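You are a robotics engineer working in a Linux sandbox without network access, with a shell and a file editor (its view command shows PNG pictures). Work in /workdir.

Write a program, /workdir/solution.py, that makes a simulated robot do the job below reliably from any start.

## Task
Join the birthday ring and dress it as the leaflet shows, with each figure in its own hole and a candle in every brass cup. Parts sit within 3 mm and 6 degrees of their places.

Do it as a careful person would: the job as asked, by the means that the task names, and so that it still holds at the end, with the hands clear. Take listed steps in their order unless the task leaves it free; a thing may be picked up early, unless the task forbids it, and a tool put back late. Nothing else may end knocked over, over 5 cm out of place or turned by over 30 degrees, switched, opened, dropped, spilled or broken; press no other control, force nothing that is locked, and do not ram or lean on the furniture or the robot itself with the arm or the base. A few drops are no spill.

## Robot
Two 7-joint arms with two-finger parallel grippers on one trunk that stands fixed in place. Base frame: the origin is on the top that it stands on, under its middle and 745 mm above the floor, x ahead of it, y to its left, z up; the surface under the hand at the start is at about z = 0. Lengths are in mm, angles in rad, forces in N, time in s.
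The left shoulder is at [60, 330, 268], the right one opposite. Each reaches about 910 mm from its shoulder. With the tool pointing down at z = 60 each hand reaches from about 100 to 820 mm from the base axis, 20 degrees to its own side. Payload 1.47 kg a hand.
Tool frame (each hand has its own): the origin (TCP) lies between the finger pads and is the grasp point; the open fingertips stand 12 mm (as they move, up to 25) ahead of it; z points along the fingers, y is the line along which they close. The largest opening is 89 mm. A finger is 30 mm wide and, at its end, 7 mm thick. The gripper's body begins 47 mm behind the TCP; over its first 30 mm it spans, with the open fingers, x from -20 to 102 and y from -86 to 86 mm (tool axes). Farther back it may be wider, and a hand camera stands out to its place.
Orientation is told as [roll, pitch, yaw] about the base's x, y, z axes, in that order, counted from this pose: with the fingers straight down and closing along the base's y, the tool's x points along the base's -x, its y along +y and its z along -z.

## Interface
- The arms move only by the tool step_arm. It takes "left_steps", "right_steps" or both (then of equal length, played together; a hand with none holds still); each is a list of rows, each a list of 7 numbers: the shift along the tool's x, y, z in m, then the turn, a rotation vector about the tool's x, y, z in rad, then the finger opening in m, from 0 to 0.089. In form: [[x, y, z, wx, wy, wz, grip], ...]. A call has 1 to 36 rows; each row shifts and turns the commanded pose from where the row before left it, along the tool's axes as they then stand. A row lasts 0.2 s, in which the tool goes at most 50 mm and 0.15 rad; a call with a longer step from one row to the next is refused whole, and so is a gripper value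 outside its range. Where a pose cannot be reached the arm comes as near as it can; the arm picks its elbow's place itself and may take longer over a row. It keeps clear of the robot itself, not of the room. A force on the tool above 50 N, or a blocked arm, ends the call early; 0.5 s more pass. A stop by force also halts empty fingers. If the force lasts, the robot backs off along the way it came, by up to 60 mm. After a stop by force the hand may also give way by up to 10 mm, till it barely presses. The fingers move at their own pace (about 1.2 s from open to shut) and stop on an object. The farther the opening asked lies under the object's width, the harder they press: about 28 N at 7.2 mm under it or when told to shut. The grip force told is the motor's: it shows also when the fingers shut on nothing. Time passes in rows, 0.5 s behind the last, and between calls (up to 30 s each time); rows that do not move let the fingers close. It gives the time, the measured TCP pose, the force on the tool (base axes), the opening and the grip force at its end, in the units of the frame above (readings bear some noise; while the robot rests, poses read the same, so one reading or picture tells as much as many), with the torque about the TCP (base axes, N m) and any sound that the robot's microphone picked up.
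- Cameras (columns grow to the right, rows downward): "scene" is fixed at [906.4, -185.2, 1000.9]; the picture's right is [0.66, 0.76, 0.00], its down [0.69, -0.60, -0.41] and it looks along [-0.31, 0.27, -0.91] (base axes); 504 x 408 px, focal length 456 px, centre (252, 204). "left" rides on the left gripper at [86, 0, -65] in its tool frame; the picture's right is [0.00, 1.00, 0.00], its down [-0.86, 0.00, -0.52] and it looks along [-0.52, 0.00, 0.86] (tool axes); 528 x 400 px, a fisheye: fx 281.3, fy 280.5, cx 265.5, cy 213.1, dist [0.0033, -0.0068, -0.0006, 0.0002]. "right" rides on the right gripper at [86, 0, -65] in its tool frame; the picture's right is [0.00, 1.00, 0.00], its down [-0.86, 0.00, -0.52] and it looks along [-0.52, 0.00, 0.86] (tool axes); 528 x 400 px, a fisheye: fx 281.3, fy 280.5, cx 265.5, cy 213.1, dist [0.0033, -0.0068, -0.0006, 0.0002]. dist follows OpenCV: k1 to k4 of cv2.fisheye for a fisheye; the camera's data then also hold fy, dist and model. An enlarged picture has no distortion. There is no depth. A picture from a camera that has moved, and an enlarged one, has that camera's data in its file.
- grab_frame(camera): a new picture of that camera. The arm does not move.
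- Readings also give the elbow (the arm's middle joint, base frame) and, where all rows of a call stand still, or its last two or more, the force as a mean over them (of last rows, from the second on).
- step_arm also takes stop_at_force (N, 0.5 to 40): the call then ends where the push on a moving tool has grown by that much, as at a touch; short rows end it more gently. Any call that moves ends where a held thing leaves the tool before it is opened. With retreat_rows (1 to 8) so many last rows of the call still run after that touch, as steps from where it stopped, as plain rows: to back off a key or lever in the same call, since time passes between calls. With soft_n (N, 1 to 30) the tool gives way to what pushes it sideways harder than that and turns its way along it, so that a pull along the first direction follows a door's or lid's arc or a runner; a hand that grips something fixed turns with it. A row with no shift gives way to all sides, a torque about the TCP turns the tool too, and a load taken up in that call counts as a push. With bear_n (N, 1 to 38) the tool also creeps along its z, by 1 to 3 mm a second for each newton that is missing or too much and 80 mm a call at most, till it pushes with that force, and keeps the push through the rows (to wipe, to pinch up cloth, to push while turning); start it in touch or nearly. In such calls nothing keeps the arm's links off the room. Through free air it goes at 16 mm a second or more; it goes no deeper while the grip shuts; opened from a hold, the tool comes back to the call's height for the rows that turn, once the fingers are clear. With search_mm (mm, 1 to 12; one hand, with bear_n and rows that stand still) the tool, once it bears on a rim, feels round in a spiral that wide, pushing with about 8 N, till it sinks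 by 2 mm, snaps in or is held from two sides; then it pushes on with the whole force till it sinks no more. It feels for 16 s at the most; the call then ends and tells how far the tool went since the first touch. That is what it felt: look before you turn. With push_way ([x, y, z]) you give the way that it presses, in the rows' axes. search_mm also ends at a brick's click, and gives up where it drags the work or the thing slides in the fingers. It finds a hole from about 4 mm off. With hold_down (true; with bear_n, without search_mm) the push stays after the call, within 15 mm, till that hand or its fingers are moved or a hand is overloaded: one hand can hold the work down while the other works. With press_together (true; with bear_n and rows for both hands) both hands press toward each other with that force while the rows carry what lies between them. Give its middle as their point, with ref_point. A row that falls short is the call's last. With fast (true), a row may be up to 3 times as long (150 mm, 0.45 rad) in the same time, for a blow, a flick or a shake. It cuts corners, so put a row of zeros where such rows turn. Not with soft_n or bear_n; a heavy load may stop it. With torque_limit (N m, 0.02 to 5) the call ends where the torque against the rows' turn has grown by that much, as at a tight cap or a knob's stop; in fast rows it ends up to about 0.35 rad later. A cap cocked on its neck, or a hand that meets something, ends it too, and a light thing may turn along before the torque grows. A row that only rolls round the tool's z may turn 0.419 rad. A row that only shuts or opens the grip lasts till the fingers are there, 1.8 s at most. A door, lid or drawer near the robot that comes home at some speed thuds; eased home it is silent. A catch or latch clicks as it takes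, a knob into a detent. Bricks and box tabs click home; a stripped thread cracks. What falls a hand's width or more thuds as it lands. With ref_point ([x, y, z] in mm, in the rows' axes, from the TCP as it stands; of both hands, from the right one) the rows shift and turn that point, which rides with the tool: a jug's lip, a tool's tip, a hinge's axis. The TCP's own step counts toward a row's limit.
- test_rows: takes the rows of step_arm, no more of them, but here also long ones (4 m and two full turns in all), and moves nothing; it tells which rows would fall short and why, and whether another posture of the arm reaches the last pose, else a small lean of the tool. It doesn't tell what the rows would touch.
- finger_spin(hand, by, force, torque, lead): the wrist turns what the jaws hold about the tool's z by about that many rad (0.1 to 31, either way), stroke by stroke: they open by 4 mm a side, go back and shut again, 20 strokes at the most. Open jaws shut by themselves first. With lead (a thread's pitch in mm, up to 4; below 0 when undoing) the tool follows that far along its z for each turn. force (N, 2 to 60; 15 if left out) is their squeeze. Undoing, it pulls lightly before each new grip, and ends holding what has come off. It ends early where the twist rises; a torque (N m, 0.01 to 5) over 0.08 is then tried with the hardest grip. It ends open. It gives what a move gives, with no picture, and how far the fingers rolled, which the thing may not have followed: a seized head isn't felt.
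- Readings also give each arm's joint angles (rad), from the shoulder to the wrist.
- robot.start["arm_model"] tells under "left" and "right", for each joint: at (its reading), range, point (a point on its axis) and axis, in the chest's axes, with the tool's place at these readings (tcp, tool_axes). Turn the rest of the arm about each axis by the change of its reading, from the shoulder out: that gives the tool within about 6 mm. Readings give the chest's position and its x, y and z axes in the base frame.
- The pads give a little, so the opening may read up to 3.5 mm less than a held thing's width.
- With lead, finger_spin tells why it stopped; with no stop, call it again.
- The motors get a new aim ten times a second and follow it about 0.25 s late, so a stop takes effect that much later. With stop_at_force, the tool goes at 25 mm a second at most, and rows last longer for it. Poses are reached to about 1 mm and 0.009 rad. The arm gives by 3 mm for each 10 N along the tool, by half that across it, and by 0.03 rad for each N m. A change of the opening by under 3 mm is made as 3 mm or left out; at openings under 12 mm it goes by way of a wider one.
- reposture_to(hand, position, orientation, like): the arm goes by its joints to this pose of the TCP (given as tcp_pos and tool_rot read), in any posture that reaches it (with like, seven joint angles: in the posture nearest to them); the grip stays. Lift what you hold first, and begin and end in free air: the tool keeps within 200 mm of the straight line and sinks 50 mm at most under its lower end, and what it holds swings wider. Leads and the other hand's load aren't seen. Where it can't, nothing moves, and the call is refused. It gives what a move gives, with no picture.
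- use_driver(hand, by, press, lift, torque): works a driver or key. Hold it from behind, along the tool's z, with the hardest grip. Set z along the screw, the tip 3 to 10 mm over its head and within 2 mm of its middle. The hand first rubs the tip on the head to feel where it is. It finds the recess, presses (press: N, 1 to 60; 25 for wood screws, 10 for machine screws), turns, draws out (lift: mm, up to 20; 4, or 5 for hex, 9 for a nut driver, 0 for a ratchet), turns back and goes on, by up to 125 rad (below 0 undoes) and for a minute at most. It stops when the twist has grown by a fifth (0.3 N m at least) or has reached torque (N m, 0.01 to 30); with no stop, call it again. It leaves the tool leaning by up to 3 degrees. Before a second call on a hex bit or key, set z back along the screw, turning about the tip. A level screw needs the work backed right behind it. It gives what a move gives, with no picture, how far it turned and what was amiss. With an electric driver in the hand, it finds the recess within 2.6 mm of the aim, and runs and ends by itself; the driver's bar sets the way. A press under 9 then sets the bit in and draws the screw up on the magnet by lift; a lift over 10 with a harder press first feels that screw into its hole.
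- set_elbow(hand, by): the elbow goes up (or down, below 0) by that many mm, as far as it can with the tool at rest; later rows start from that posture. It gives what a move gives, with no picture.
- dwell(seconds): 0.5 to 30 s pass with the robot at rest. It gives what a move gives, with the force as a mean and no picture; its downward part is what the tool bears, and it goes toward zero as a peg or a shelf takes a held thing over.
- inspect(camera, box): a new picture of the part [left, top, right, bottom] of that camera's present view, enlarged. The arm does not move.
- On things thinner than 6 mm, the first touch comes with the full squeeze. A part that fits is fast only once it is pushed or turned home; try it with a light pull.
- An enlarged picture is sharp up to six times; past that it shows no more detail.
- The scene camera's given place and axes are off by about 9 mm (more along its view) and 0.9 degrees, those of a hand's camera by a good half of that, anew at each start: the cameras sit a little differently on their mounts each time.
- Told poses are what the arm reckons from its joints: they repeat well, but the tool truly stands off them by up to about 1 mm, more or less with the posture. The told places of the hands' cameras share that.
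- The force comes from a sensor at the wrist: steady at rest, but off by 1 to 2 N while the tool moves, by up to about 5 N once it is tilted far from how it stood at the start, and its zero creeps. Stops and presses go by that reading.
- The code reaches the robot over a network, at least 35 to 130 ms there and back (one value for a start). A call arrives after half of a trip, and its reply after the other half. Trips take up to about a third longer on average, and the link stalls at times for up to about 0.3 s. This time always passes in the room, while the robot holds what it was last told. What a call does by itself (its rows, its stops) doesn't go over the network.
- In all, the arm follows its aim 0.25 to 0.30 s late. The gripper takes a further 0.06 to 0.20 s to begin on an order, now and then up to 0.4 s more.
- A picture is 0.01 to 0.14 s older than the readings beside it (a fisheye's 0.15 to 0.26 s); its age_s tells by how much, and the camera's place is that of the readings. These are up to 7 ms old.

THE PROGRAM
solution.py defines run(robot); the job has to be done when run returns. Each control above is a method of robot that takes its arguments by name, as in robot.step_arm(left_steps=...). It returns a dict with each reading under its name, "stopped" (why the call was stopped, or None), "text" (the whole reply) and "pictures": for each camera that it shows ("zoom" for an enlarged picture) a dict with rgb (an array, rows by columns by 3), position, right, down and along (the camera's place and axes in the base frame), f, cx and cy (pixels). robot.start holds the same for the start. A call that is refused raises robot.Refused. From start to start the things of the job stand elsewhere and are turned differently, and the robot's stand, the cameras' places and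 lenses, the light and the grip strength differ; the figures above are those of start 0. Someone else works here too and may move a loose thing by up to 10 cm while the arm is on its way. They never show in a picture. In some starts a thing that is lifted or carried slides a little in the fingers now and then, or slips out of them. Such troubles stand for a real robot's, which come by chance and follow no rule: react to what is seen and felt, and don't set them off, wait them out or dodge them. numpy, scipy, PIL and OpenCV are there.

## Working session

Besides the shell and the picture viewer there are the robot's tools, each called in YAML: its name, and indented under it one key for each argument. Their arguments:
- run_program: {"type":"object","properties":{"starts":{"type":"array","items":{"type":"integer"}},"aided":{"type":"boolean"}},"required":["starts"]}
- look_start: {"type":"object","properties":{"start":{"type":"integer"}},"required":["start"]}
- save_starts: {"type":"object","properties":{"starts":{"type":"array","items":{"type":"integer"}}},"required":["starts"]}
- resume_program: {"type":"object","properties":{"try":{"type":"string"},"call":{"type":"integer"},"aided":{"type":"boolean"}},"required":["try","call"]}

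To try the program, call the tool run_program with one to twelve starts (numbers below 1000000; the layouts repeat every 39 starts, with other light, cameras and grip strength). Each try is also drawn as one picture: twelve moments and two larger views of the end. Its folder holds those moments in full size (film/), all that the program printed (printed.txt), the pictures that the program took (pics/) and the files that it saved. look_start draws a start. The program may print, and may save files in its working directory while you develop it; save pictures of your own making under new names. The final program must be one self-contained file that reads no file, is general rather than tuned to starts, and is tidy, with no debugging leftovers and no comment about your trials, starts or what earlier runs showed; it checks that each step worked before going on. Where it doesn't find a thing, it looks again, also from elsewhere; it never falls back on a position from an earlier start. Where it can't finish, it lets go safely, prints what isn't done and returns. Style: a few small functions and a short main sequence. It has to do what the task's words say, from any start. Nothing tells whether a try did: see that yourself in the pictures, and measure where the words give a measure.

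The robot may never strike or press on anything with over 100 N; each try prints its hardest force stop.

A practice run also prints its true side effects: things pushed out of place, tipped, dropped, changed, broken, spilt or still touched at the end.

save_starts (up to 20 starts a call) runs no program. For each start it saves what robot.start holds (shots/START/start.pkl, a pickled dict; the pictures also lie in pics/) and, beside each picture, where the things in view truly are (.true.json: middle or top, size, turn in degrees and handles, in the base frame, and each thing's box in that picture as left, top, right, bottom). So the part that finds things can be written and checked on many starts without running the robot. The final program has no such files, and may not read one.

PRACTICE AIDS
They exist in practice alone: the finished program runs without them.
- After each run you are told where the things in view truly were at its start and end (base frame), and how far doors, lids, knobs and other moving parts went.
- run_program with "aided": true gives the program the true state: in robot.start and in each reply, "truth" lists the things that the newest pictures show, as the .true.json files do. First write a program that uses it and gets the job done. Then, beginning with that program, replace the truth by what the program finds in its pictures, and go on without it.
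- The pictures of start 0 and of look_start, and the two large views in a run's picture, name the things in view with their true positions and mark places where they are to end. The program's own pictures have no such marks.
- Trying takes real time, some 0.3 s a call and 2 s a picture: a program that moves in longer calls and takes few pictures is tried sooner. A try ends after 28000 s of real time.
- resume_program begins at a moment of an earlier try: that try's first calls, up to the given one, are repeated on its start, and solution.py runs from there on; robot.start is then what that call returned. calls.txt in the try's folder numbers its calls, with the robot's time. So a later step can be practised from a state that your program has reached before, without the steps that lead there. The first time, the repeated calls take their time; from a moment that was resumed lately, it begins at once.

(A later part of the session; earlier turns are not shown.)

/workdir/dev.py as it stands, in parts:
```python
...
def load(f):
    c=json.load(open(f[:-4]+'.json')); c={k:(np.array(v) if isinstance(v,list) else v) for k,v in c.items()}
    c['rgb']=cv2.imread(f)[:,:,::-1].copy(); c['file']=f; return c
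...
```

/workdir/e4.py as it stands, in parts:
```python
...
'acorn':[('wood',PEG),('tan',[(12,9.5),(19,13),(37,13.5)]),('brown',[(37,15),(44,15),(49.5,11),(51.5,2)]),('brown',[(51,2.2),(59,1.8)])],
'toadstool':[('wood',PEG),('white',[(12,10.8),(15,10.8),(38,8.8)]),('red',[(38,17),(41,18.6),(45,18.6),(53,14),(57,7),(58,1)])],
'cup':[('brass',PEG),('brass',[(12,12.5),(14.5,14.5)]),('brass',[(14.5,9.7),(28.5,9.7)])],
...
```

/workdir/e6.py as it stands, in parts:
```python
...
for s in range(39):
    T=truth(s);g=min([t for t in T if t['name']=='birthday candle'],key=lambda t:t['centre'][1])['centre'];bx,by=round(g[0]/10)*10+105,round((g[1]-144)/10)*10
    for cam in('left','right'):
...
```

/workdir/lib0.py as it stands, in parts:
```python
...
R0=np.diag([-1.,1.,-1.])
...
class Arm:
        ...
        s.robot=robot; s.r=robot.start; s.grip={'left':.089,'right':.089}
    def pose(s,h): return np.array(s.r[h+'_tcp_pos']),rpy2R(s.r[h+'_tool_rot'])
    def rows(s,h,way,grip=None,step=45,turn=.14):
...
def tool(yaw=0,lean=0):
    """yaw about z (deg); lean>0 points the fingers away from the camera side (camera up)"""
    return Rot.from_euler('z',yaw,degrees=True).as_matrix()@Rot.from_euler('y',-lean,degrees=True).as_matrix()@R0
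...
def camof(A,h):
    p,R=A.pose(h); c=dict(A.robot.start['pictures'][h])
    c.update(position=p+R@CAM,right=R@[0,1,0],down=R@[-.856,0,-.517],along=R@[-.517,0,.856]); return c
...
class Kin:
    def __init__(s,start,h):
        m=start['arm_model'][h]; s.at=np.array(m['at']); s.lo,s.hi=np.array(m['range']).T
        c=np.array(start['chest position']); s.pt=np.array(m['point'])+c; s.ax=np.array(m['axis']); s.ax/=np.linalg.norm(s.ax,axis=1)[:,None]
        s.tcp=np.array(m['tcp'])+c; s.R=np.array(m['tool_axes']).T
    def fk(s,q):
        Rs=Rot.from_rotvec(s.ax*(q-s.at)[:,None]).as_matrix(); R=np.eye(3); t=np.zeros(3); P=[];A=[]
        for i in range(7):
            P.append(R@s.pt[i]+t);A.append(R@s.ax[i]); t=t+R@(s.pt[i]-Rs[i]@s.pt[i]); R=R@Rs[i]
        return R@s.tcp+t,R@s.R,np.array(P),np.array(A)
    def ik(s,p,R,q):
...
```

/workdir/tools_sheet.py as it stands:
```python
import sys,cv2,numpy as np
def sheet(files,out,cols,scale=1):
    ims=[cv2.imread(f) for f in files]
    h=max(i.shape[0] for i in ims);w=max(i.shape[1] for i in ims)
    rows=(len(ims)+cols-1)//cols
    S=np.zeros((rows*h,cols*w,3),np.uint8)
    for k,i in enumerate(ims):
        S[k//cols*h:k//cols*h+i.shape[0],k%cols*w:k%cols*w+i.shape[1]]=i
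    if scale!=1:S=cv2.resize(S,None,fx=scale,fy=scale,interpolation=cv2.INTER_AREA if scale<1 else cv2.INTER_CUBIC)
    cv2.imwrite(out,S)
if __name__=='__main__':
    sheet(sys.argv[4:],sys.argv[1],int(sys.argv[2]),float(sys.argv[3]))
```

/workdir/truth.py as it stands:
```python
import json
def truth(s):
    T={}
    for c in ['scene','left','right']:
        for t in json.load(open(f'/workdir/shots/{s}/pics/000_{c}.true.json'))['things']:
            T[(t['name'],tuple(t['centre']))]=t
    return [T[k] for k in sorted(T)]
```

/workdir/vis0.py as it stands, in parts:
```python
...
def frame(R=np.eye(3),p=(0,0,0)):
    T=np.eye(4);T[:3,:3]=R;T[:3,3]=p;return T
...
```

```bash
cd /workdir && cat > e8.py <<'EOF'
from lib0 import *
import pickle
st=pickle.load(open('shots/9/start.pkl','rb')); K=Kin(st,'left')
def follow(q,way,W=np.ones(7)):
    q=np.array(q,float)
    for p1,R1 in way:
        p0,R0_,_,_=K.fk(q); w=Rot.from_matrix(R1@R0_.T).as_rotvec()
        for t in np.linspace(0,1,60):
            p=p0+(np.array(p1)-p0)*t; R=Rot.from_rotvec(w*t).as_matrix()@R0_
            for it in range(2):
                x,X,P,A=K.fk(q); e=np.r_[(p-x)/300,Rot.from_matrix(R@X.T).as_rotvec()]
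                J=np.r_[np.cross(A,x-P).T/300,A.T]; q=q+W*(J.T@np.linalg.solve((J*W)@J.T+1e-5*np.eye(6),e))
    return np.round(q,2)
p=np.array(st['left_tcp_pos']); print(st['left_joint angles'])
print(follow(st['left_joint angles'],[(p*[1,1,0]+[0,0,330],R0),([450,450,330],R0),([550,300,150],tool(90))]),[2.07,-0.43,-1.91,2.06,-0.49,0.99,-1.16])
print(follow([2.07,-.44,-1.92,2.05,-.5,1.0,-1.16],[([552,301,120],tool(90))]),[2.13,-.49,-1.98,2.08,-.56,.94,-1.11])
print(follow([2.13,-.49,-1.98,2.08,-.56,.94,-1.11],[([550,0,150],tool(30))]),[2.9,-0.84,-1.98,1.58,-0.79,1.27,-1.56])
for h in('left','right'):
    print(h,np.round([pickle.load(open(f'shots/{s}/start.pkl','rb'))[h+'_joint angles'] for s in range(0,12)],1).tolist())
print([[pickle.load(open(f'shots/{s}/start.pkl','rb'))[h+'_tcp_pos'] for h in('left','right')] for s in range(0,12)])
EOF
python3 e8.py; cat runs/011_start9/calls.txt | cut -c1-200 | tail -5
```

```text
[1.436, -0.684, -0.85, 2.196, -0.499, 1.456, -2.363]
[ 2.06 -0.43 -1.9   2.06 -0.49  0.99 -1.15] [2.07, -0.43, -1.91, 2.06, -0.49, 0.99, -1.16]
[ 2.13 -0.49 -1.98  2.08 -0.56  0.94 -1.11] [2.13, -0.49, -1.98, 2.08, -0.56, 0.94, -1.11]
[ 2.91 -0.82 -2.    1.58 -0.78  1.25 -1.57] [2.9, -0.84, -1.98, 1.58, -0.79, 1.27, -1.56]
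left [[1.5, -0.6, -0.9, 2.2, -0.5, 1.4, -2.4], [1.2, -0.6, -0.7, 2.3, -0.4, 1.3, -2.5], [0.6, -0.4, -0.3, 2.1, -0.1, 1.4, -2.7], [1.4, -1.0, -0.8, 2.3, -0.6, 1.7, -2.3], [0.9, -0.3, -0.3, 2.1, -0.1, 1.4, -2.4], [1.4, -0.4, -0.9, 2.1, -0.3, 1.2, -2.6], [1.1, -0.7, -0.6, 2.2, -0.4, 1.6, -2.5], [-0.6, -0.3, -0.3, 2.0, -0.1, 1.4, 2.3], [0.9, -0.4, -0.3, 2.1, -0.1, 1.4, -2.5], [1.4, -0.7, -0.8, 2.2, -0.5, 1.5, -2.4], [1.4, -0.8, -0.8, 2.1, -0.5, 1.7, -2.3], [0.9, -0.3, -0.8, 2.1, -0.2, 1.3, -3.0]]
right [[0.5, -0.1, 0.1, 2.0, 0.0, 1.2, -2.6], [0.8, -0.3, -0.1, 2.1, -0.0, 1.4, -2.5], [0.9, -0.3, -0.2, 2.0, -0.1, 1.4, -2.5], [0.5, -0.1, -0.0, 2.1, 0.0, 1.2, -2.6], [0.9, -0.7, -0.5, 2.2, -0.3, 1.5, -2.6], [1.5, -0.4, -0.9, 2.1, -0.4, 1.3, -2.4], [1.5, -0.3, -0.9, 2.1, -0.3, 1.2, -2.5], [0.7, -0.2, 0.0, 1.9, 0.0, 1.4, -2.5], [1.3, -0.7, -0.7, 2.2, -0.5, 1.5, -2.4], [0.6, -0.2, 0.1, 1.9, 0.0, 1.4, -2.5], [0.8, -0.2, -0.1, 2.0, -0.0, 1.4, -2.5], [0.8, -0.3, -0.2, 2.1, -0.1, 1.3, -2.5]]
[[[414.6, 206.1, 290.1], [454.3, -88.3, 279.9]], [[403.3, 225.7, 273.1], [379.3, -96.2, 321.0]], [[405.0, 222.5, 329.3], [378.1, -102.5, 345.8]], [[362.2, 288.5, 315.1], [450.1, -107.6, 254.0]], [[376.8, 105.9, 321.4], [373.0, -274.1, 340.0]], [[456.8, 201.1, 262.8], [431.9, -167.5, 285.6]], [[377.0, 268.7, 336.3], [438.4, -148.0, 268.1]], [[308.1, 644.5, 345.9], [386.9, -62.1, 334.3]], [[373.1, 118.6, 340.2], [392.1, -245.9, 323.9]], [[406.4, 221.6, 298.7], [387.9, -54.0, 332.2]], [[389.7, 249.6, 346.8], [383.0, -82.2, 347.2]], [[468.2, 336.4, 281.5], [378.9, -99.2, 293.6]]]
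43 71.4 s step_arm
44 73.0 s step_arm
45 74.2 s step_arm
46 74.3 s grab_frame
47 77.5 s reposture_to
```

```bash
mkdir -p /workdir/src && cd /workdir
cat > src/a_model.py <<'EOF'
"""Join the birthday ring and dress it as its leaflet shows.

The hand cameras fit models of the parts to their pictures; a height map made
from those fits keeps the hands clear. Lengths are in mm, poses are 4 x 4
matrices in the base frame, and most helpers also take stacks of poses.
"""
from functools import cached_property, lru_cache
from itertools import product

import cv2
import numpy as np
from numpy.linalg import inv, norm
from scipy.spatial.transform import Rotation

rng = np.random.default_rng(0)


class Setback(Exception):
    """A step did not go as it should have."""


# ---------------------------------------------------------------- geometry

def twist(vector):
    """The pose for a shift (first three numbers) and a rotation vector."""
    vector = np.asarray(vector, float)
    pose = np.zeros(vector.shape[:-1] + (4, 4))
    turns = Rotation.from_rotvec(vector[..., 3:].reshape(-1, 3)).as_matrix()
    pose[..., :3, :3] = turns.reshape(vector.shape[:-1] + (3, 3))
    pose[..., :3, 3] = vector[..., :3]
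    pose[..., 3, 3] = 1
    return pose


def untwist(pose):
    turns = Rotation.from_matrix(pose[..., :3, :3].reshape(-1, 3, 3)).as_rotvec()
    return np.concatenate([pose[..., :3, 3], turns.reshape(pose.shape[:-2] + (3,))], -1)


def shift(x=0, y=0, z=0):
    return twist(np.stack(np.broadcast_arrays(x, y, z, 0, 0, 0), -1))


def turn(x=0, y=0, z=0):
    """A turn about one axis, in degrees."""
    return twist(np.radians(np.stack(np.broadcast_arrays(0, 0, 0, x, y, z), -1)))


def apply(pose, points):
    return points @ pose[..., :3, :3].swapaxes(-1, -2) + pose[..., None, :3, 3]


def unit(vector):
    return vector / (norm(vector, axis=-1, keepdims=True) + 1e-9)


def tilt(pose):
    """Degrees between the pose's z axis and the vertical."""
    return np.degrees(np.arccos(np.clip(pose[..., 2, 2], -1, 1)))


def heading(pose):
    """Degrees by which the pose's y axis is turned about the vertical."""
    return np.degrees(np.arctan2(-pose[..., 0, 1], pose[..., 1, 1]))


def grid(*axes):
    return np.array(list(product(*axes)), float)


def circle(radius, z, count=32):
    angle = np.arange(count) * 2 * np.pi / count
    return np.c_[radius * np.cos(angle), radius * np.sin(angle), np.full(count, z)]


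# ------------------------------------------------------------------ the kit

class Shape:
    """A body made of convex pieces, each a paint and its corner points.

    rims are the edges of its holes. It is gripped across `width`, at one of
    the frames `holds`, whose y axis is the line along which the fingers close.
    """

    def __init__(self, pieces, rims=(), holds=(), width=0, is_round=False):
        self.pieces, self.rims = pieces, rims
        self.holds, self.width, self.is_round = holds, width, is_round
        self.corners = np.vstack([corners for _, corners in pieces])
        self.middle = (self.corners.min(0) + self.corners.max(0)) / 2
        self.radius = norm(self.corners - self.middle, axis=1).max()
        painted = [piece for piece in pieces if piece[0] not in ("wood", "stem")]
        self.paints = {paint for paint, _ in painted}
        self.cloud = scatter([corners for _, corners in painted], 160)


def scatter(pieces, count):
    """Points spread through convex pieces, most of them near the surface."""
    sizes = np.array([np.ptp(corners, axis=0) @ np.roll(np.ptp(corners, axis=0), 1) for corners in pieces])
    return np.array([rng.dirichlet([.4] * 3) @ rng.choice(pieces[i], 3)
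                     for i in rng.choice(len(pieces), count, p=sizes / sizes.sum())])


def turned(grip_height, width, *sections, rims=()):
    """A round part from (paint, height, radius, height, radius, ...) sections."""
    pieces = [(paint, np.vstack([circle(r, z) for z, r in np.reshape(profile, (-1, 2))]))
              for paint, *profile in sections]
    return Shape(pieces, rims, [shift(z=grip_height)], width, is_round=True)


def quarter(paint):
    """A ring quarter; its origin is under the middle of its arc, x points outward."""
    def spot(radius, angle, along=0):
        return apply(turn(z=angle), np.array([[radius, along, 0.]]))[0, :2] - [RING_RADIUS, 0]

    def prism(outline, chamfer=1.2):
        return np.array([[*corner, z] for corner in outline for z in (chamfer, 20 - chamfer)])

    angles = np.linspace(-33, 45, 14)
    pieces = [np.vstack([prism([spot(r, t) for r in (58, 100) for t in (a, (a + b) / 2, b)]),
                         prism([spot(r, t) for r in (59.2, 98.8) for t in (a, min(b, 44))], 0)])
              for a, b in zip(angles, angles[1:])]
    inner, outer = spot(69.1, -45, 12.3), spot(88.9, -45, 12.3)
    pieces += [prism([spot(73, 45), spot(85, 45), spot(88.4, 45, 12), spot(69.6, 45, 12)]),
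               prism([spot(58, -45), spot(72.8, -45), inner, spot(58, -33)]),
               prism([spot(85.2, -45), outer] + [spot(100, t) for t in (-45, -41, -37, -33)]),
               prism([spot(58, -33), inner, outer, spot(100, -33)])]
    rims = [apply(around(angle), circle(8.25, 18.8, 24)) for angle in (-22.5, 22.5)]
    holds = [around(angle) @ shift(-1, 0, 12) @ turn(z=side) for angle in (0, -12, 12) for side in (-90, 90)]
    return Shape([(paint, corners) for corners in pieces], rims, holds, 44)


def around(angle):
    """From a quarter's origin, so many degrees on round the ring."""
    return shift(-RING_RADIUS) @ turn(z=angle) @ shift(RING_RADIUS)


RING_RADIUS = 79
BOARD_TOP, RACK_TOP = 9, 23
PEG = (0, 7, 1, 8, 12, 8)
SHAPES = {
    "board": Shape([("grey", grid((-155, 155), (-370, 370), (0, BOARD_TOP)))]
                   + [("wood", grid((x - half, x + half), (129, 321), (BOARD_TOP, RACK_TOP)))
                      for x, half in ((-105, 14), (-15, 16), (75, 16))]),
    "leaflet": Shape([("paper", apply(turn(y=-27), grid((-2, 0), (-210, 210), (z, z + 14.85))))
                      for z in np.arange(20) * 14.85]),
    **{paint: quarter(paint) for paint in ("green", "yellow", "red", "blue")},
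    "toadstool": turned(43, 37, ("wood", *PEG), ("stem", 12, 10.8, 15, 10.8, 38, 8.8),
                        ("red", 38, 17, 41, 18.6, 45, 18.6, 53, 14, 57, 7, 58, 1)),
    "fir": turned(19, 33, ("wood", *PEG), ("green", 12, 16.5, 22, 16.5, 36, 10),
                  ("green", 36, 13.7, 39, 13.7, 52, 7), ("green", 52, 9.7, 55, 9.7, 70, 1)),
    "gnome": turned(22, 25, ("wood", *PEG), ("blue", 12, 12.6, 26, 12.6, 39, 7.5),
                    ("wood", 39, 7, 42.5, 9.7, 49, 9.7), ("blue", 49, 11.2, 72, 1)),
    "acorn": turned(40, 30, ("wood", *PEG), ("brown", 12, 9.5, 19, 13, 37, 13.5),
                    ("brown", 37, 15, 44, 15, 49.5, 11, 51.5, 2), ("brown", 51, 2.2, 59, 1.8)),
    "cup": turned(23, 19.5, ("brass", *PEG), ("brass", 12, 12.5, 14.5, 14.5), ("brass", 14.5, 9.7, 28.5, 9.7)),
    "candle": turned(52, 12, ("wax", 0, 6, 68, 6, 75, 1.7)),
}


class Thing:
    """A thing on the table. One that sits in a quarter moves with it."""

    def __init__(self, kind):
        self.kind, self.shape = kind, SHAPES[kind]
        self.pose = None
        self.seat = None

    @property
    def middle(self):
        return apply(self.pose, self.shape.middle[None])[0]
EOF
cat > src/b_hand.py <<'EOF'


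# ------------------------------------------------------- the hand and the arm

DOWN = turn(y=180)
CAMERA = shift(86.3, 0, -64.8) @ turn(y=-31.13) @ turn(z=90)
OPEN = 89


def fingertip(gap):
    """How far the fingertips stand ahead of the TCP at this opening."""
    return 25 - (gap / 2 - 7) ** 2 / 108


def finger_boxes(gap):
    """Pads, backs and links of both fingers, as x, y and z ranges in the tool frame."""
    sizes = [(16, 7, 0, 40), (8, 14, 8, 46), (14, 20, 38, 56), (9, 35, 50, 68), (9, 48, 60, 90)]
    tip = fingertip(gap)
    return [((-half, half), sorted((side * gap / 2, side * (gap / 2 + thick))), (tip - back, tip - front))
            for half, thick, front, back in sizes for side in (-1, 1)]


BODY_BOXES = [((-25, 25), (-52, 52), (-85, -47)), ((-38, 38), (-52, 52), (-150, -85)),
              ((-38, 38), (-38, 38), (-290, -150)), ((-56, -33), (-17, 17), (-122, -82)),
              ((73, 103), (-14, 14), (-86, -55)), ((37, 90), (-10, 10), (-130, -75))]


@lru_cache(None)
def hand_points(gap, margin):
    """Points on the hand's surface, grown by a margin (but hardly so at the fingertips)."""
    points = []
    for box, extra in [(box, 0) for box in finger_boxes(gap)] + [(box, 3) for box in BODY_BOXES]:
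        low, high = np.transpose(box) + [[-margin - extra], [margin + extra]]
        high[2] = min(high[2], fingertip(gap) + 2)
        step = 6 if high[2] > 0 else 18 if high[2] < -120 else 11
        block = grid(*[np.linspace(a, b, int((b - a) / step) + 2) for a, b in zip(low, high)])
        points.append(block[((block == low) | (block == high)).any(1)])
    return np.vstack(points)


class Heights:
    """The height of whatever stands on the table, in cells of 1 mm."""
    CORNER = np.array([-100, -800])

    def __init__(self, things, floor=0):
        self.top = np.full((1600, 1100), floor, np.float32)
        pieces = [apply(thing.pose, corners) for thing in things for _, corners in thing.shape.pieces]
        for corners in sorted(pieces, key=lambda corners: corners[:, 2].max()):
            outline = cv2.convexHull(np.rint(corners[:, :2] - self.CORNER).astype(np.int32))
            cv2.fillConvexPoly(self.top, outline, max(corners[:, 2].max(), floor))
        self.top = cv2.dilate(self.top, np.ones((3, 3), np.uint8))

    def under(self, points):
        cell = np.rint(points[..., :2] - self.CORNER).astype(int)
        return self.top[cell[..., 1].clip(0, 1599), cell[..., 0].clip(0, 1099)]

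    def clearance(self, points):
        """The least height of each set of points over what stands under them."""
        return (points[..., 2] - self.under(points)).min(-1)


def sweep(start, goals, spins, steps):
    """Straight paths to the goals, on which the tool turns by `spins` degrees about the vertical."""
    share = np.linspace(0, 1, steps + 1)[:, None, None]
    rest = untwist(turn(z=-spins) @ goals @ inv(start)) * [0, 0, 0, 1, 1, 1]
    paths = turn(z=share[..., 0] * spins) @ twist(share * rest) @ start
    paths[..., :3, 3] = start[:3, 3] + share * (goals[:, :3, 3] - start[:3, 3])
    return paths


class Arm:
    """One arm: its readings, its kinematics and its moves."""

    def __init__(self, robot, side):
        self.robot, self.side = robot, side
        self.reading = robot.start
        self.lens = robot.start["pictures"][side]
        self.mount = np.zeros(6)
        self.grey = None
        self.grip = OPEN
        self.load = None
        model = robot.start["arm_model"][side]
        chest = np.array(robot.start["chest position"])
        self.zero, self.limits = np.array(model["at"]), np.array(model["range"])
        self.pivots, self.axes = np.array(model["point"]) + chest, unit(np.array(model["axis"]))
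        self.tool = shift(*(model["tcp"] + chest))
        self.tool[:3, :3] = Rotation.from_matrix(np.transpose(model["tool_axes"])).as_matrix()
        self.home = shift(480, np.sign(self.pivots[0, 1]) * 520, 340) @ turn(z=180) @ DOWN

    def read(self, name):
        return np.array(self.reading[f"{self.side}_{name}"])

    @property
    def pose(self):
        turned_by = Rotation.from_euler("xyz", self.read("tool_rot")).as_rotvec()
        return twist([*self.read("tcp_pos"), *turned_by]) @ DOWN

    def chain(self, joints):
        """Tool poses, joint places and joint axes for rows of joint angles."""
        links = twist(np.pad((joints - self.zero)[..., None] * self.axes, ((0, 0), (0, 0), (3, 0))))
        links[..., :3, 3] = self.pivots - np.einsum("njab,jb->nja", links[..., :3, :3], self.pivots)
        for i in range(1, 7):
            links[:, i] = links[:, i - 1] @ links[:, i]
        pivots = np.einsum("njab,jb->nja", links[..., :3, :3], self.pivots) + links[..., :3, 3]
        return links[:, 6] @ self.tool, pivots, np.einsum("njab,jb->nja", links[..., :3, :3], self.axes)

    def follow(self, paths, margin):
        """Foresee how the joints follow the paths: their effort (inf if they can't) and their places."""
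        joints = np.tile(self.read("joint angles"), (paths.shape[1], 1))
        effort, places = np.zeros(len(joints)), []
        low, high = (self.limits + [.06, -.06]).T
        for poses in [*paths, paths[-1]]:
            tool, pivots, axes = self.chain(joints)
            error = np.c_[(poses - tool)[:, :3, 3] / 300, untwist(poses @ inv(tool))[:, 3:]]
            jacobian = np.concatenate([np.cross(axes, tool[:, None, :3, 3] - pivots) / 300, axes], 2)
            square = jacobian.swapaxes(1, 2) @ jacobian + 1e-4 * np.eye(6)
            step = (jacobian @ np.linalg.solve(square, error[..., None]))[..., 0].clip(-.5, .5)
            joints = joints + step
            effort += np.where(((joints < low) | (joints > high)).any(1), np.inf, abs(step).max(1))
            places.append(pivots)
        cramped = ((joints < low + margin) | (joints > high - margin)).any(1) | (joints[:, 3] < .6 + margin / 2)
        return np.where(cramped | (norm(error, axis=1) > .03), np.inf, effort), np.array(places)

    def routes(self, goals, heights, margin=.3):
        """The joints' effort to get to each goal, and the turn about the vertical that takes them there."""
        short = (heading(goals) - heading(self.pose) + 180) % 360 - 180
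        spins = np.r_[short, short - np.copysign(360, short)]
        effort, places = self.follow(sweep(self.pose, np.r_[goals, goals], spins, 24), margin)
        effort[heights.clearance(link_points(places[-1])) < 0] = np.inf
        best = effort.reshape(2, -1).argmin(0) * len(goals) + np.arange(len(goals))
        return effort[best], spins[best]

    def may_reach(self, goals):
        wrists = apply(goals, np.array([[0, 0, -247.]]))[..., 0, :]
        return norm(wrists - self.pivots[0], axis=-1) < 715

    def step(self, rows, **guard):
        self.reading = self.robot.step_arm(**{f"{self.side}_steps": rows}, **guard)
        return self.reading["stopped"]

    def move(self, way, pace=40, **guard):
        """Go through the poses in straight lines, `pace` mm a row; tells why it stopped, if it did."""
        here, rows = self.pose, []
        for pose in way:
            change = untwist(inv(here) @ pose)
            count = int(max(norm(change[:3]) / pace, norm(change[3:]) / .14)) + 1
            poses = here @ twist(np.linspace(0, 1, count + 1)[:, None] * change)
            rows += [[*(row[:3] / 1000), *row[3:], self.grip / 1000] for row in untwist(inv(poses[:-1]) @ poses[1:])]
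            here = pose
        for first in range(0, len(rows), 36):
            if self.step(np.array(rows[first:first + 36]).tolist(), **guard):
                break
        return self.reading["stopped"]

    def hold_still(self, rows=1, **guard):
        return self.step([[0, 0, 0, 0, 0, 0, self.grip / 1000]] * rows, **guard)

    def set_grip(self, gap):
        self.grip = float(min(gap, OPEN))
        self.hold_still()

    def travel(self, goal, heights):
        """Go to the goal: up as far as needed to pass over everything, across, and down."""
        start = self.pose
        effort, spins = self.routes(goal[None], heights, margin=0)
        if effort[0] == np.inf:
            raise Setback(f"the {self.side} arm has no way there")
        steps = int(max(norm((goal - start)[:3, 3]) / 40, abs(spins[0]) / 7.5)) + 1
        path = sweep(start, goal[None], spins, 4 * steps)
        points = hand_points(int(max(self.read("finger_gap"), self.grip)), 10)
        if self.load:
            held = apply(self.load.held_at, self.load.shape.corners)
            points = np.vstack([points] + [held + 10 * step for step in np.r_[np.eye(3), -np.eye(3)]])
        lack = np.maximum(10 - heights.clearance(apply(path[:, 0], points)),
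                          -heights.clearance(link_points(self.follow(path, 0)[1][1:, 0])))
        path[:, 0, 2, 3] = np.maximum(path[:, 0, 2, 3], (path[:, 0, 2, 3] + lack).max())
        rise, *across = path[::4, 0]
        way = [rise] * (1 + (rise[2, 3] > start[2, 3] + 5)) + across + [across[-1], goal]
        stopped = self.move(way, pace=45)
        if stopped or norm((self.pose - goal)[:3, 3]) > 6:
            raise Setback(f"the {self.side} hand did not get there: {stopped}")

    def rest(self, heights):
        """Go out of the other arm's way, and bring the elbow upright again."""
        if norm((self.pose - self.home)[:3, 3]) > 20:
            self.travel(self.home, heights)
        upright = [-.4 * np.sign(self.home[1, 3]), 0, 0, 1.7, 0, 1.5, 0]
        if abs(self.read("joint angles")[2]) > .4:
            try:
                self.reading = self.robot.reposture_to(hand=self.side, position=self.home[:3, 3].tolist(),
                                                       orientation=[0, 0, np.pi], like=upright)
            except self.robot.Refused:
                self.reading = self.robot.set_elbow(hand=self.side, by=200)


def link_points(pivots):
    """Points on the underside of upper arm, forearm and wrist."""
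    share = np.linspace(0, 1, 9)[:, None]
    lines = [pivots[:, None, a] * (1 - share) + pivots[:, None, b] * share for a, b in ((1, 3), (3, 5))]
    underside = np.r_[circle(55, -10, 8), circle(35, -48, 6), [[0, 0, -58]]]
    return (np.concatenate(lines, 1)[:, 2:, None] + underside).reshape(len(pivots), -1, 3)
EOF
cat > build.sh <<'EOF'
#!/bin/bash
cd /workdir; cat src/[a-z]_*.py $1 > solution.py
EOF
chmod +x build.sh; ./build.sh; python3 -c "
import time;t=time.time()
from solution import *
print(time.time()-t,len(hand_points(40,1)),len(hand_points(89,10)))
import pickle,types
st=pickle.load(open('shots/9/start.pkl','rb'));r=types.SimpleNamespace(start=st);A=Arm(r,'left')
c=st['pictures']['left'];print(np.round(A.pose@CAMERA,2),c['position'],c['right'],c['down'],c['along'],c.keys())
H=Heights([])
t=time.time();g=shift(550,0,100)@turn(z=np.arange(0,360,30))@DOWN;print(A.routes(g,H),time.time()-t,heading(g))
print(A.routes(A.home[None],H))
from lib0 import Kin
for h in('left','right'): print(np.round(Kin(st,h).ik(Arm(r,h).home[:3,3],Arm(r,h).home[:3,:3],(0,0,0,1.5,0,1.2,0))[0],2))
"
```

```text
0.7902345657348633 2176 4254
[[ -0.     0.85   0.52 319.97]
 [  1.     0.     0.   221.6 ]
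 [ -0.     0.52  -0.85 363.33]
 [  0.     0.     0.     1.  ]] [320.5 222.2 364.1] [-2.4e-03  1.0e+00  1.0e-04] [0.855  0.0019 0.5186] [ 0.5186  0.0014 -0.855 ] dict_keys(['position', 'right', 'down', 'along', 'f', 'cx', 'cy', 'fy', 'dist', 'model', 'age_s', 'rgb'])
(array([       inf, 1.87413478, 1.53154687, 1.61932719, 1.80342675,
       2.08007603, 2.5444412 , 3.06912377, 3.59363292, 4.11798262,
       4.64218666,        inf]), array([  0.,  30.,  60.,  90., 120., 150., 180., 210., 240., 270., 300.,
       -30.])) 0.02048659324645996 [  -0.   30.   60.   90.  120.  150.  180. -150. -120.  -90.  -60.  -30.]
(array([2.03602398]), array([180.]))
[-0.42 -0.06 -0.    1.79 -0.    1.41 -0.42]
[-0.42 -0.06 -0.    1.79 -0.    1.41 -0.42]
```

```bash
cd /workdir && python3 - <<'EOF'
import re
s=open('src/b_hand.py').read()
s=s.replace("shift(480, np.sign","shift(540, np.sign")
s=s.replace("""        upright = [-.4 * np.sign(self.home[1, 3]), 0, 0, 1.7, 0, 1.5, 0]
""","").replace("like=upright","like=UPRIGHT").replace("OPEN = 89\n","OPEN = 89\nUPRIGHT = [-.4, .15, 0, 1.6, 0, 1.4, -.4]\n")
open('src/b_hand.py','w').write(s)
EOF
cat > src/c_see.py <<'EOF'


# ------------------------------------------------------------------ pictures

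# Colours as log(red / green), log(green / blue) and log brightness, all taken
# against the board's grey: for each shade its paint, its mean and its spread.
SHADES = [
    ("grey", (0, 0, -.1), (.05, .05, .25)),
    ("paper", (.11, .02, .25), (.05, .05, .2)),
    ("wood", (.27, .2, .1), (.07, .06, .3)),
    ("wax", (.16, .27, .1), (.04, .06, .2)),
    ("green", (-.45, .55, -.6), (.17, .17, .5)),
    ("blue", (-.45, -.65, -.5), (.15, .2, .5)),
    ("red", (1, 0, -.5), (.25, .12, .4)),
    ("yellow", (.17, .75, 0), (.06, .2, .3)),
    ("brass", (.42, .8, -.4), (.13, .25, .5)),
    ("brown", (.5, .33, -.9), (.12, .15, .35)),
    ("black", (.1, .05, -1.9), (.15, .15, .35)),
]


def project(lens, camera, points):
    """Pixels of points, for a pinhole or a fisheye camera."""
    x, y, z = np.moveaxis((points - camera[:3, 3]) @ camera[:3, :3], -1, 0)
    if "dist" in lens:
        off_axis = np.hypot(x, y) + 1e-9
        angle = np.arctan2(off_axis, z)
        scale = angle * np.polyval([*lens["dist"][::-1], 1], angle ** 2) / off_axis
    else:
        scale = 1 / np.maximum(z, 1)
    return np.stack([lens["f"] * scale * x + lens["cx"] - .5,
                     lens.get("fy", lens["f"]) * scale * y + lens["cy"] - .5], -1)


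def sample(image, pixels, outside=0.):
    """The image at rows and columns of pixel places."""
    return cv2.remap(image, pixels.astype(np.float32), None, cv2.INTER_LINEAR, borderValue=[outside] * 3)


class View:
    """A picture from a hand camera."""

    def __init__(self, picture, arm):
        self.lens, self.arm = picture, arm
        self.told = shift(*picture["position"])
        self.told[:3, :3] = Rotation.from_matrix(np.c_[picture["right"], picture["down"], picture["along"]]).as_matrix()
        self.tool, self.gap = arm.pose, arm.read("finger_gap")
        red, green, blue = np.log(picture["rgb"].astype(np.float32) + 8).transpose(2, 0, 1)
        self.colour = np.dstack([red - green, green - blue, (red + green + blue) / 3])
        self.size = red.shape

    @property
    def camera(self):
        return self.told @ twist(self.arm.mount)

    def pixels(self, points):
        return project(self.lens, self.camera, points)

    @cached_property
    def paints(self):
        """For each paint, how likely each pixel shows it."""
        colour, odds = cv2.GaussianBlur(self.colour, (0, 0), .6) - np.float32(self.arm.grey), {}
        for paint, mean, spread in SHADES:
            distance = (((colour - np.float32(mean)) / np.float32(spread)) ** 2).sum(2)
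            odds[paint] = odds.get(paint, 0) + (1 + distance / 8) ** -5.5 / np.float32(np.prod(spread))
        total = sum(odds.values()) + np.float32(1e-3)
        return {paint: share / total for paint, share in odds.items()}

    def draw(self, pieces, values, ground=0):
        """The outlines of convex pieces, each filled with its value."""
        image, camera = np.full(self.size, ground, np.float32), self.camera
        for corners, value in sorted(zip(pieces, values), key=lambda pair: pair[1]):
            ahead = corners[(corners - camera[:3, 3]) @ camera[:3, 2] > 10]
            if len(ahead):
                outline = cv2.convexHull(np.rint(16 * project(self.lens, camera, ahead)).astype(np.int32))
                cv2.fillConvexPoly(image, outline, float(value), shift=4)
        return image
EOF
cat > dev_collect.py <<'EOF'


import json, pickle
def viewpoints(arm, target, distance, earlier, heights):
    yaw, lean, off = grid(range(0, 360, 30), (-20, 0, 20), (8, 18, 28)).T
    tools = turn(z=yaw) @ turn(y=-lean) @ DOWN
    poses = shift(*target) @ tools @ shift(*-CAMERA[:3, 3]) @ turn(y=-off) @ shift(z=-distance) @ turn(y=off)
    eyes = (poses @ CAMERA)[:, :3, 3]
    rays = unit(eyes - target)
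    sight = target + rays[:, None] * np.linspace(50, distance, 30)[:, None]
    cost = abs(lean) / 40 + 3 * np.maximum(.8 - rays[:, 2], 0) + 3 * (heights.clearance(sight) < 0)
    for view in earlier:
        apart = np.degrees(np.arccos((rays @ unit(view.camera[:3, 3] - target)).clip(-1, 1)))
        cost += np.maximum(50 - apart, 0) / 8
    points = apply(poses, hand_points(OPEN, 10))
    ok = arm.may_reach(poses) & (heights.clearance(points) > 10) & (points[..., 2].min(1) > 100)
    if not ok.any(): return None
    cost = cost[ok] + arm.routes(poses[ok], heights)[0] / 3
    return poses[ok][cost.argmin()] if cost.min() < np.inf else None
def snap(arm, target=None, radius=0):
    if target is None:
        return View(arm.robot.grab_frame(camera=arm.side)["pictures"][arm.side], arm)
    camera = arm.pose @ CAMERA
    middle = project(arm.lens, camera, target)
    half = arm.lens["f"] * np.arctan(radius / norm(target - camera[:3, 3]))
    box = np.r_[middle - half, middle + half].clip(0, [528, 400] * 2)
    return View(arm.robot.inspect(camera=arm.side, box=box.astype(int).tolist())["pictures"]["zoom"], arm)
def run(robot):
    log=open('log.txt','w',buffering=1); T=robot.start['truth']; out=[]
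    def keep(tag,v): out.append((tag,v.arm.side,v.lens,v.tool,v.gap)); print(tag,v.arm.side,v.arm.reading['time'],np.round(v.tool[:3,3]),np.round(v.arm.read('joint angles'),1),file=log); return v
    known=json.load(open('/workdir/tmp/known.json')) if False else KNOWN
    key=min(known,key=lambda k:norm(np.array(k[0])-np.r_[robot.start['left_tcp_pos'],robot.start['right_tcp_pos']])); _,bx,by,lf,hard=key
    board,leaf=Thing('board'),Thing('leaflet'); board.pose=shift(bx,by); leaf.pose=shift(lf[0],lf[1])@turn(z=lf[2]-90)@shift(96)
    arms=[Arm(robot,s) for s in('left','right')]; high=Heights([],270); H=Heights([board,leaf],100)
    for a in arms: a.rest(high)
    for a in arms:
        sg=np.sign(a.home[1,3]); a.travel(shift(600,sg*130,340)@turn(z=180)@DOWN,high); keep('over',snap(a))
        G=np.array([bx-100,by,29.]); V=[]
        for d in (300,190,190,240):
            p=viewpoints(a,G,d,V,H)
            if p is None: print('none',file=log); continue
            a.travel(p,H); a.hold_still(); V.append(keep('green',snap(a,G,90)))
        for y in (110,330):
            P=np.array([bx-10,by+sg*y,20.]); V=[]
            for k in range(3):
                p=viewpoints(a,P,300,V,H)
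                if p is None: print('none',file=log); continue
                a.travel(p,H); V.append(keep('survey',snap(a)))
        for P in hard:
            if (P[1]>0)==(sg>0):
                V=[];P=np.array(P,float)
                for k in range(2):
                    p=viewpoints(a,P,200,V,H)
                    if p is None: print('none',file=log); continue
                    a.travel(p,H); a.hold_still(); V.append(keep('close %d %d %d'%tuple(P),snap(a,P,80)))
        a.rest(H)
    pickle.dump(out,open('views.pkl','wb'))
EOF
python3 - <<'EOF'
from truth import truth
import pickle,numpy as np
K=[]
for s in range(39):
    T=truth(s); st=pickle.load(open(f'shots/{s}/start.pkl','rb'))
    c=[t['centre'] for t in T if t['name']=='birthday candle']; g=[t['centre'] for t in T if 'green' in t['name']]; l=[t for t in T if 'leaflet' in t['name']]
    if g: bx,by=g[0][0]+100,g[0][1]
    else: bx,by=round(c[0][0]/5)*5+105,[y for y in range(-150,100,50) if all(min(abs(cc[1]-y-144-54*k) for k in range(4))<2 for cc in c)][0]
    lf=[*l[0]['centre'][:2],l[0]['yaw']] if l else None
    hard=[t['centre'] for t in T if t['tilt']>2]
    print(s,bx,by,len(T),lf,[(t['name'].split()[-2][:4] if 'figure' in t['name'] else t['name'][:4],t['tilt']) for t in T if t['tilt']>2])
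    K.append([st['left_tcp_pos']+st['right_tcp_pos'],bx,by,lf or [bx-272,by,90],hard])
open('tmp/known.py','w').write('KNOWN='+repr(K)+'\n')
EOF
./build.sh "dev_collect.py tmp/known.py"
```

```text
0 525.0 -50.0 16 None [('toad', 58)]
1 475 0 16 [181.0, -41.0, 97.0] [('bras', 63)]
2 525 0 16 [229.0, -2.0, 91.0] [('red ', 12)]
3 525.0 0.0 16 None [('bras', 3)]
4 575 -150 16 [287.0, -168.0, 87.0] [('bras', 8), ('red ', 18), ('gnom', 112)]
5 575 0 16 [285.0, 0.0, 90.0] []
6 525.0 -50.0 16 None [('bras', 7)]
7 575 0 16 [285.0, 0.0, 90.0] [('bras', 7), ('bras', 63), ('fir', 100)]
8 575 -100 16 [303.0, -49.0, 89.0] []
9 575 0 16 [297.0, 9.0, 91.0] []
10 575 0 16 [287.0, 22.0, 95.0] [('bras', 7), ('bras', 63), ('bras', 8)]
11 475.0 50.0 16 None []
12 475.0 -50.0 16 None []
13 475.0 -50.0 16 None [('fir', 50)]
14 575 -50 16 [285.0, -57.0, 90.0] []
15 575 -50 16 [281.0, 3.0, 83.0] [('blue', 12)]
16 575 -50 16 [285.0, -50.0, 90.0] []
17 575.0 0.0 16 None [('bras', 63), ('gnom', 94)]
18 525.0 -50.0 16 None []
19 525 -50 16 [229.0, -40.0, 91.0] [('bras', 7), ('bras', 109), ('red ', 12), ('acor', 84)]
20 575 -150 16 [278.0, -117.0, 93.0] [('bras', 107), ('bras', 111), ('fir', 73), ('gnom', 94)]
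21 475.0 0.0 16 None []
22 575.0 -50.0 16 None [('fir', 100)]
23 575 -100 16 [285.0, -100.0, 90.0] [('bras', 6), ('bras', 7)]
24 525.0 -150.0 16 None [('bras', 7)]
25 525 -100 16 [228.0, -41.0, 84.0] [('bras', 7), ('bras', 107)]
26 475 -50 16 [185.0, -36.0, 85.0] [('birt', 4), ('gnom', 70)]
27 575 50 16 [290.0, 54.0, 88.0] [('fir', 100), ('gnom', 59)]
28 575 -100 16 [285.0, -100.0, 90.0] [('bras', 7)]
29 525 -150 16 [233.0, -95.0, 89.0] [('blue', 8), ('bras', 63)]
30 525 -100 16 [238.0, -162.0, 89.0] []
31 475 0 16 None []
32 525 -50 16 [230.0, -32.0, 90.0] [('fir', 56)]
33 575.0 0.0 16 None [('fir', 100)]
34 475 -50 16 [194.0, 39.0, 90.0] [('blue', 8)]
35 525 -50 16 [240.0, -36.0, 86.0] [('gnom', 70)]
36 525.0 -100.0 16 None []
37 525.0 -50.0 16 None [('bras', 63)]
38 475 0 16 [191.0, 42.0, 91.0] [('bras', 7), ('red ', 15), ('gnom', 94)]
```

run_program:
  starts: [0,19]
  aided: true

```text
start 0: the program ran to its end; ended at 156 s after 64 calls; force stops 0; side effects: none; picture: runs/014_start0/film.png
truly, at the start (base frame, mm): yellow ring quarter middle [519.0, -265.0, 19.0], turned 90.0 degrees; red ring quarter middle [637.0, -156.0, 19.0], turned -149.0 degrees; blue ring quarter middle [424.0, -265.0, 19.0], turned 90.0 degrees; brass candle cup middle [666.0, 254.0, 23.0], turned 33.0 degrees; brass candle cup middle [448.0, 301.0, 23.0], turned 177.0 degrees; brass candle cup middle [477.0, 195.0, 23.0], turned 135.0 degrees; brass candle cup middle [512.0, 309.0, 23.0], turned -33.0 degrees; birthday candle middle [420.0, 94.0, 49.0], turned 90.0 degrees; birthday candle middle [420.0, 148.0, 49.0], turned 90.0 degrees; birthday candle middle [420.0, 202.0, 49.0], turned 90.0 degrees; birthday candle middle [420.0, 256.0, 49.0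], turned 90.0 degrees; turned toadstool figure middle [560.0, 200.0, 31.0], turned -143.0 degrees; turned fir figure middle [519.0, 32.0, 44.0], turned 47.0 degrees; turned acorn figure middle [598.0, 345.0, 30.0], turned -127.0 degrees; turned gnome figure middle [646.0, 157.0, 45.0], turned -55.0 degrees; green ring quarter middle [425.0, -50.0, 19.0], turned 90.0 degrees
truly, at the end (base frame, mm): yellow ring quarter middle [519.0, -265.0, 19.0], turned 90.0 degrees; red ring quarter middle [637.0, -156.0, 19.0], turned -149.0 degrees; blue ring quarter middle [424.0, -265.0, 19.0], turned 90.0 degrees; brass candle cup middle [666.0, 254.0, 23.0], turned 33.0 degrees; brass candle cup middle [448.0, 301.0, 23.0], turned 177.0 degrees; brass candle cup middle [477.0, 195.0, 23.0], turned 135.0 degrees; brass candle cup middle [512.0, 309.0, 23.0], turned -33.0 degrees; birthday candle middle [420.0, 94.0, 49.0], turned 90.0 degrees; birthday candle middle [420.0, 148.0, 49.0], turned 90.0 degrees; birthday candle middle [420.0, 202.0, 49.0], turned 90.0 degrees; birthday candle middle [420.0, 256.0, 49.0], turned 90.0 degrees; turned toadstool figure middle [560.0, 200.0, 31.0], turned -143.0 degrees; turned fir figure middle [519.0, 32.0, 44.0], turned 47.0 degrees; turned acorn figure middle [598.0, 345.0, 30.0], turned -127.0 degrees; turned gnome figure middle [646.0, 157.0, 45.0], turned -55.0 degrees

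start 19: the program ran to its end; ended at 185 s after 83 calls; force stops 0; side effects: none; picture: runs/014_start19/film.png
truly, at the start (base frame, mm): yellow ring quarter middle [519.0, -265.0, 19.0], turned 90.0 degrees; red ring quarter middle [686.0, -278.0, 18.0], turned 70.0 degrees; blue ring quarter middle [409.0, -218.0, 19.0], turned -123.0 degrees; brass candle cup middle [711.0, -31.0, 14.0], turned -85.0 degrees; brass candle cup middle [652.0, 198.0, 23.0], turned 80.0 degrees; brass candle cup middle [535.0, 158.0, 24.0], turned -144.0 degrees; brass candle cup middle [650.0, 334.0, 14.0], turned 53.0 degrees; birthday candle middle [420.0, 94.0, 49.0], turned 90.0 degrees; birthday candle middle [420.0, 148.0, 49.0], turned 90.0 degrees; birthday candle middle [420.0, 202.0, 49.0], turned 90.0 degrees; birthday candle middle [420.0, 256.0, 49.0], turned 90.0 degrees; turned toadstool figure middle [514.0, 334.0, 29.0], turned 96.0 degrees; turned fir figure middle [668.0, -96.0, 44.0], turned -149.0 degrees; turned acorn figure middle [466.0, 352.0, 14.0], turned 14.0 degrees; turned gnome figure middle [551.0, 267.0, 45.0], turned 149.0 degrees; birthday ring leaflet middle [229.0, -40.0, 133.0], turned 91.0 degrees
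truly, at the end (base frame, mm): yellow ring quarter middle [519.0, -265.0, 19.0], turned 90.0 degrees; red ring quarter middle [686.0, -278.0, 18.0], turned 70.0 degrees; blue ring quarter middle [409.0, -218.0, 19.0], turned -123.0 degrees; brass candle cup middle [711.0, -31.0, 14.0], turned -85.0 degrees; brass candle cup middle [652.0, 198.0, 23.0], turned 80.0 degrees; brass candle cup middle [535.0, 158.0, 24.0], turned -144.0 degrees; brass candle cup middle [650.0, 334.0, 14.0], turned 53.0 degrees; birthday candle middle [420.0, 94.0, 49.0], turned 90.0 degrees; birthday candle middle [420.0, 148.0, 49.0], turned 90.0 degrees; birthday candle middle [420.0, 202.0, 49.0], turned 90.0 degrees; birthday candle middle [420.0, 256.0, 49.0], turned 90.0 degrees; turned toadstool figure middle [514.0, 334.0, 29.0], turned 96.0 degrees; turned fir figure middle [668.0, -96.0, 44.0], turned -149.0 degrees; turned acorn figure middle [466.0, 352.0, 14.0], turned 14.0 degrees; turned gnome figure middle [551.0, 267.0, 45.0], turned 149.0 degrees
```

```bash
cd /workdir && cat runs/014_start19/log.txt | cut -c1-120; python3 tools_sheet.py tmp/a.png 6 0.55 $(ls runs/014_start19/pics/*.png | tail -n +4 | head -30)
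```

```text
over left 19.3 [600. 130. 342.] [ 0.1  0.4  0.3  1.2 -0.1  1.5  0.4]
green left 23.0 [473. -77. 229.] [ 0.4  0.4  0.5  1.5 -0.2  1.2  0.4]
green left 29.2 [422. -50. 131.] [-0.   0.4  0.9  1.9 -0.4  1.  -2. ]
green left 37.9 [432. -38. 148.] [0.4 0.2 0.3 2.  0.4 0.9 1.5]
green left 44.4 [ 425. -125.  158.] [ 0.6  0.8  0.5  1.2 -0.5  1.6 -0.4]
survey left 46.9 [543.  13. 221.] [ 0.1  0.4  0.6  1.6 -0.2  1.2 -0.3]
survey left 52.8 [515. 114. 220.] [ 0.2  0.1  0.2  1.9 -0.   1.1  2. ]
survey left 60.7 [412.  -1. 190.] [ 0.3  0.1  0.6  2.1 -0.5  1.  -1.4]
survey left 63.8 [515. 226. 220.] [-0.1  0.   0.3  2.1  0.   1.1 -1.4]
survey left 69.3 [543. 326. 220.] [-0.1  0.1  0.2  2.  -0.   1.1  1.1]
survey left 73.4 [411. 340. 189.] [-0.3 -0.6  0.2  2.8  0.5  0.7  2.1]
close 535 158 24 left 78.2 [506. 106. 157.] [-0.   0.2  0.5  2.  -0.1  0.9  1.6]
close 535 158 24 left 84.6 [535. 138. 150.] [-0.1  0.4  0.7  1.8 -0.6  1.3 -0.7]
close 466 352 14 left 88.7 [473. 349. 125.] [-0.6 -0.   0.5  2.4  0.   0.8 -0.6]
close 466 352 14 left 95.1 [462. 358. 125.] [-0.8 -0.1  0.7  2.4  0.1  0.8  2. ]
over right 104.7 [ 602. -129.  340.] [ 0.1  0.4  0.3  1.2 -0.1  1.5  0.4]
green right 108.1 [472. -24. 229.] [ 0.2  0.2  0.4  1.9 -0.1  1.1  0.2]
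green right 114.5 [422. -49. 132.] [ 0.1  0.1  0.6  2.2 -0.1  0.8 -2.4]
green right 123.4 [432. -62. 147.] [0.2 0.1 0.3 2.2 0.4 0.9 1.3]
green right 129.7 [425.  25. 158.] [ 0.4  0.5  0.6  1.7 -0.5  1.4 -0.5]
survey right 132.1 [ 542. -113.  221.] [ 0.   0.2  0.5  1.8 -0.1  1.1 -0.5]
survey right 137.7 [ 516. -214.  220.] [ 0.   0.   0.2  2.1 -0.   1.1  1.8]
survey right 145.7 [ 410. -100.  191.] [ 0.2 -0.2  0.5  2.4 -0.3  0.8 -1.7]
survey right 148.7 [ 516. -325.  220.] [-0.1 -0.   0.1  2.1 -0.   1.1 -1.6]
survey right 154.4 [ 542. -427.  219.] [-0.2  0.1 -0.   2.   0.   1.1  0.8]
survey right 158.2 [ 411. -440.  190.] [-0.3 -0.4 -0.1  2.7  0.3  0.8  2. ]
close 711 -31 14 right 164.5 [652. -31. 149.] [ 0.3  0.8  0.3  1.2 -0.2  1.2  0.6]
close 711 -31 14 right 171.7 [691. -30. 140.] [-0.   0.8  0.7  1.4 -0.8  0.9 -2.2]
close 686 -278 18 right 175.3 [ 679. -275.  129.] [-0.4  0.7  0.7  1.5 -0.5  1.1 -2.2]
close 686 -278 18 right 181.8 [ 693. -278.  129.] [-0.1  0.7  0.2  1.4 -0.1  1.1  0.2]
```

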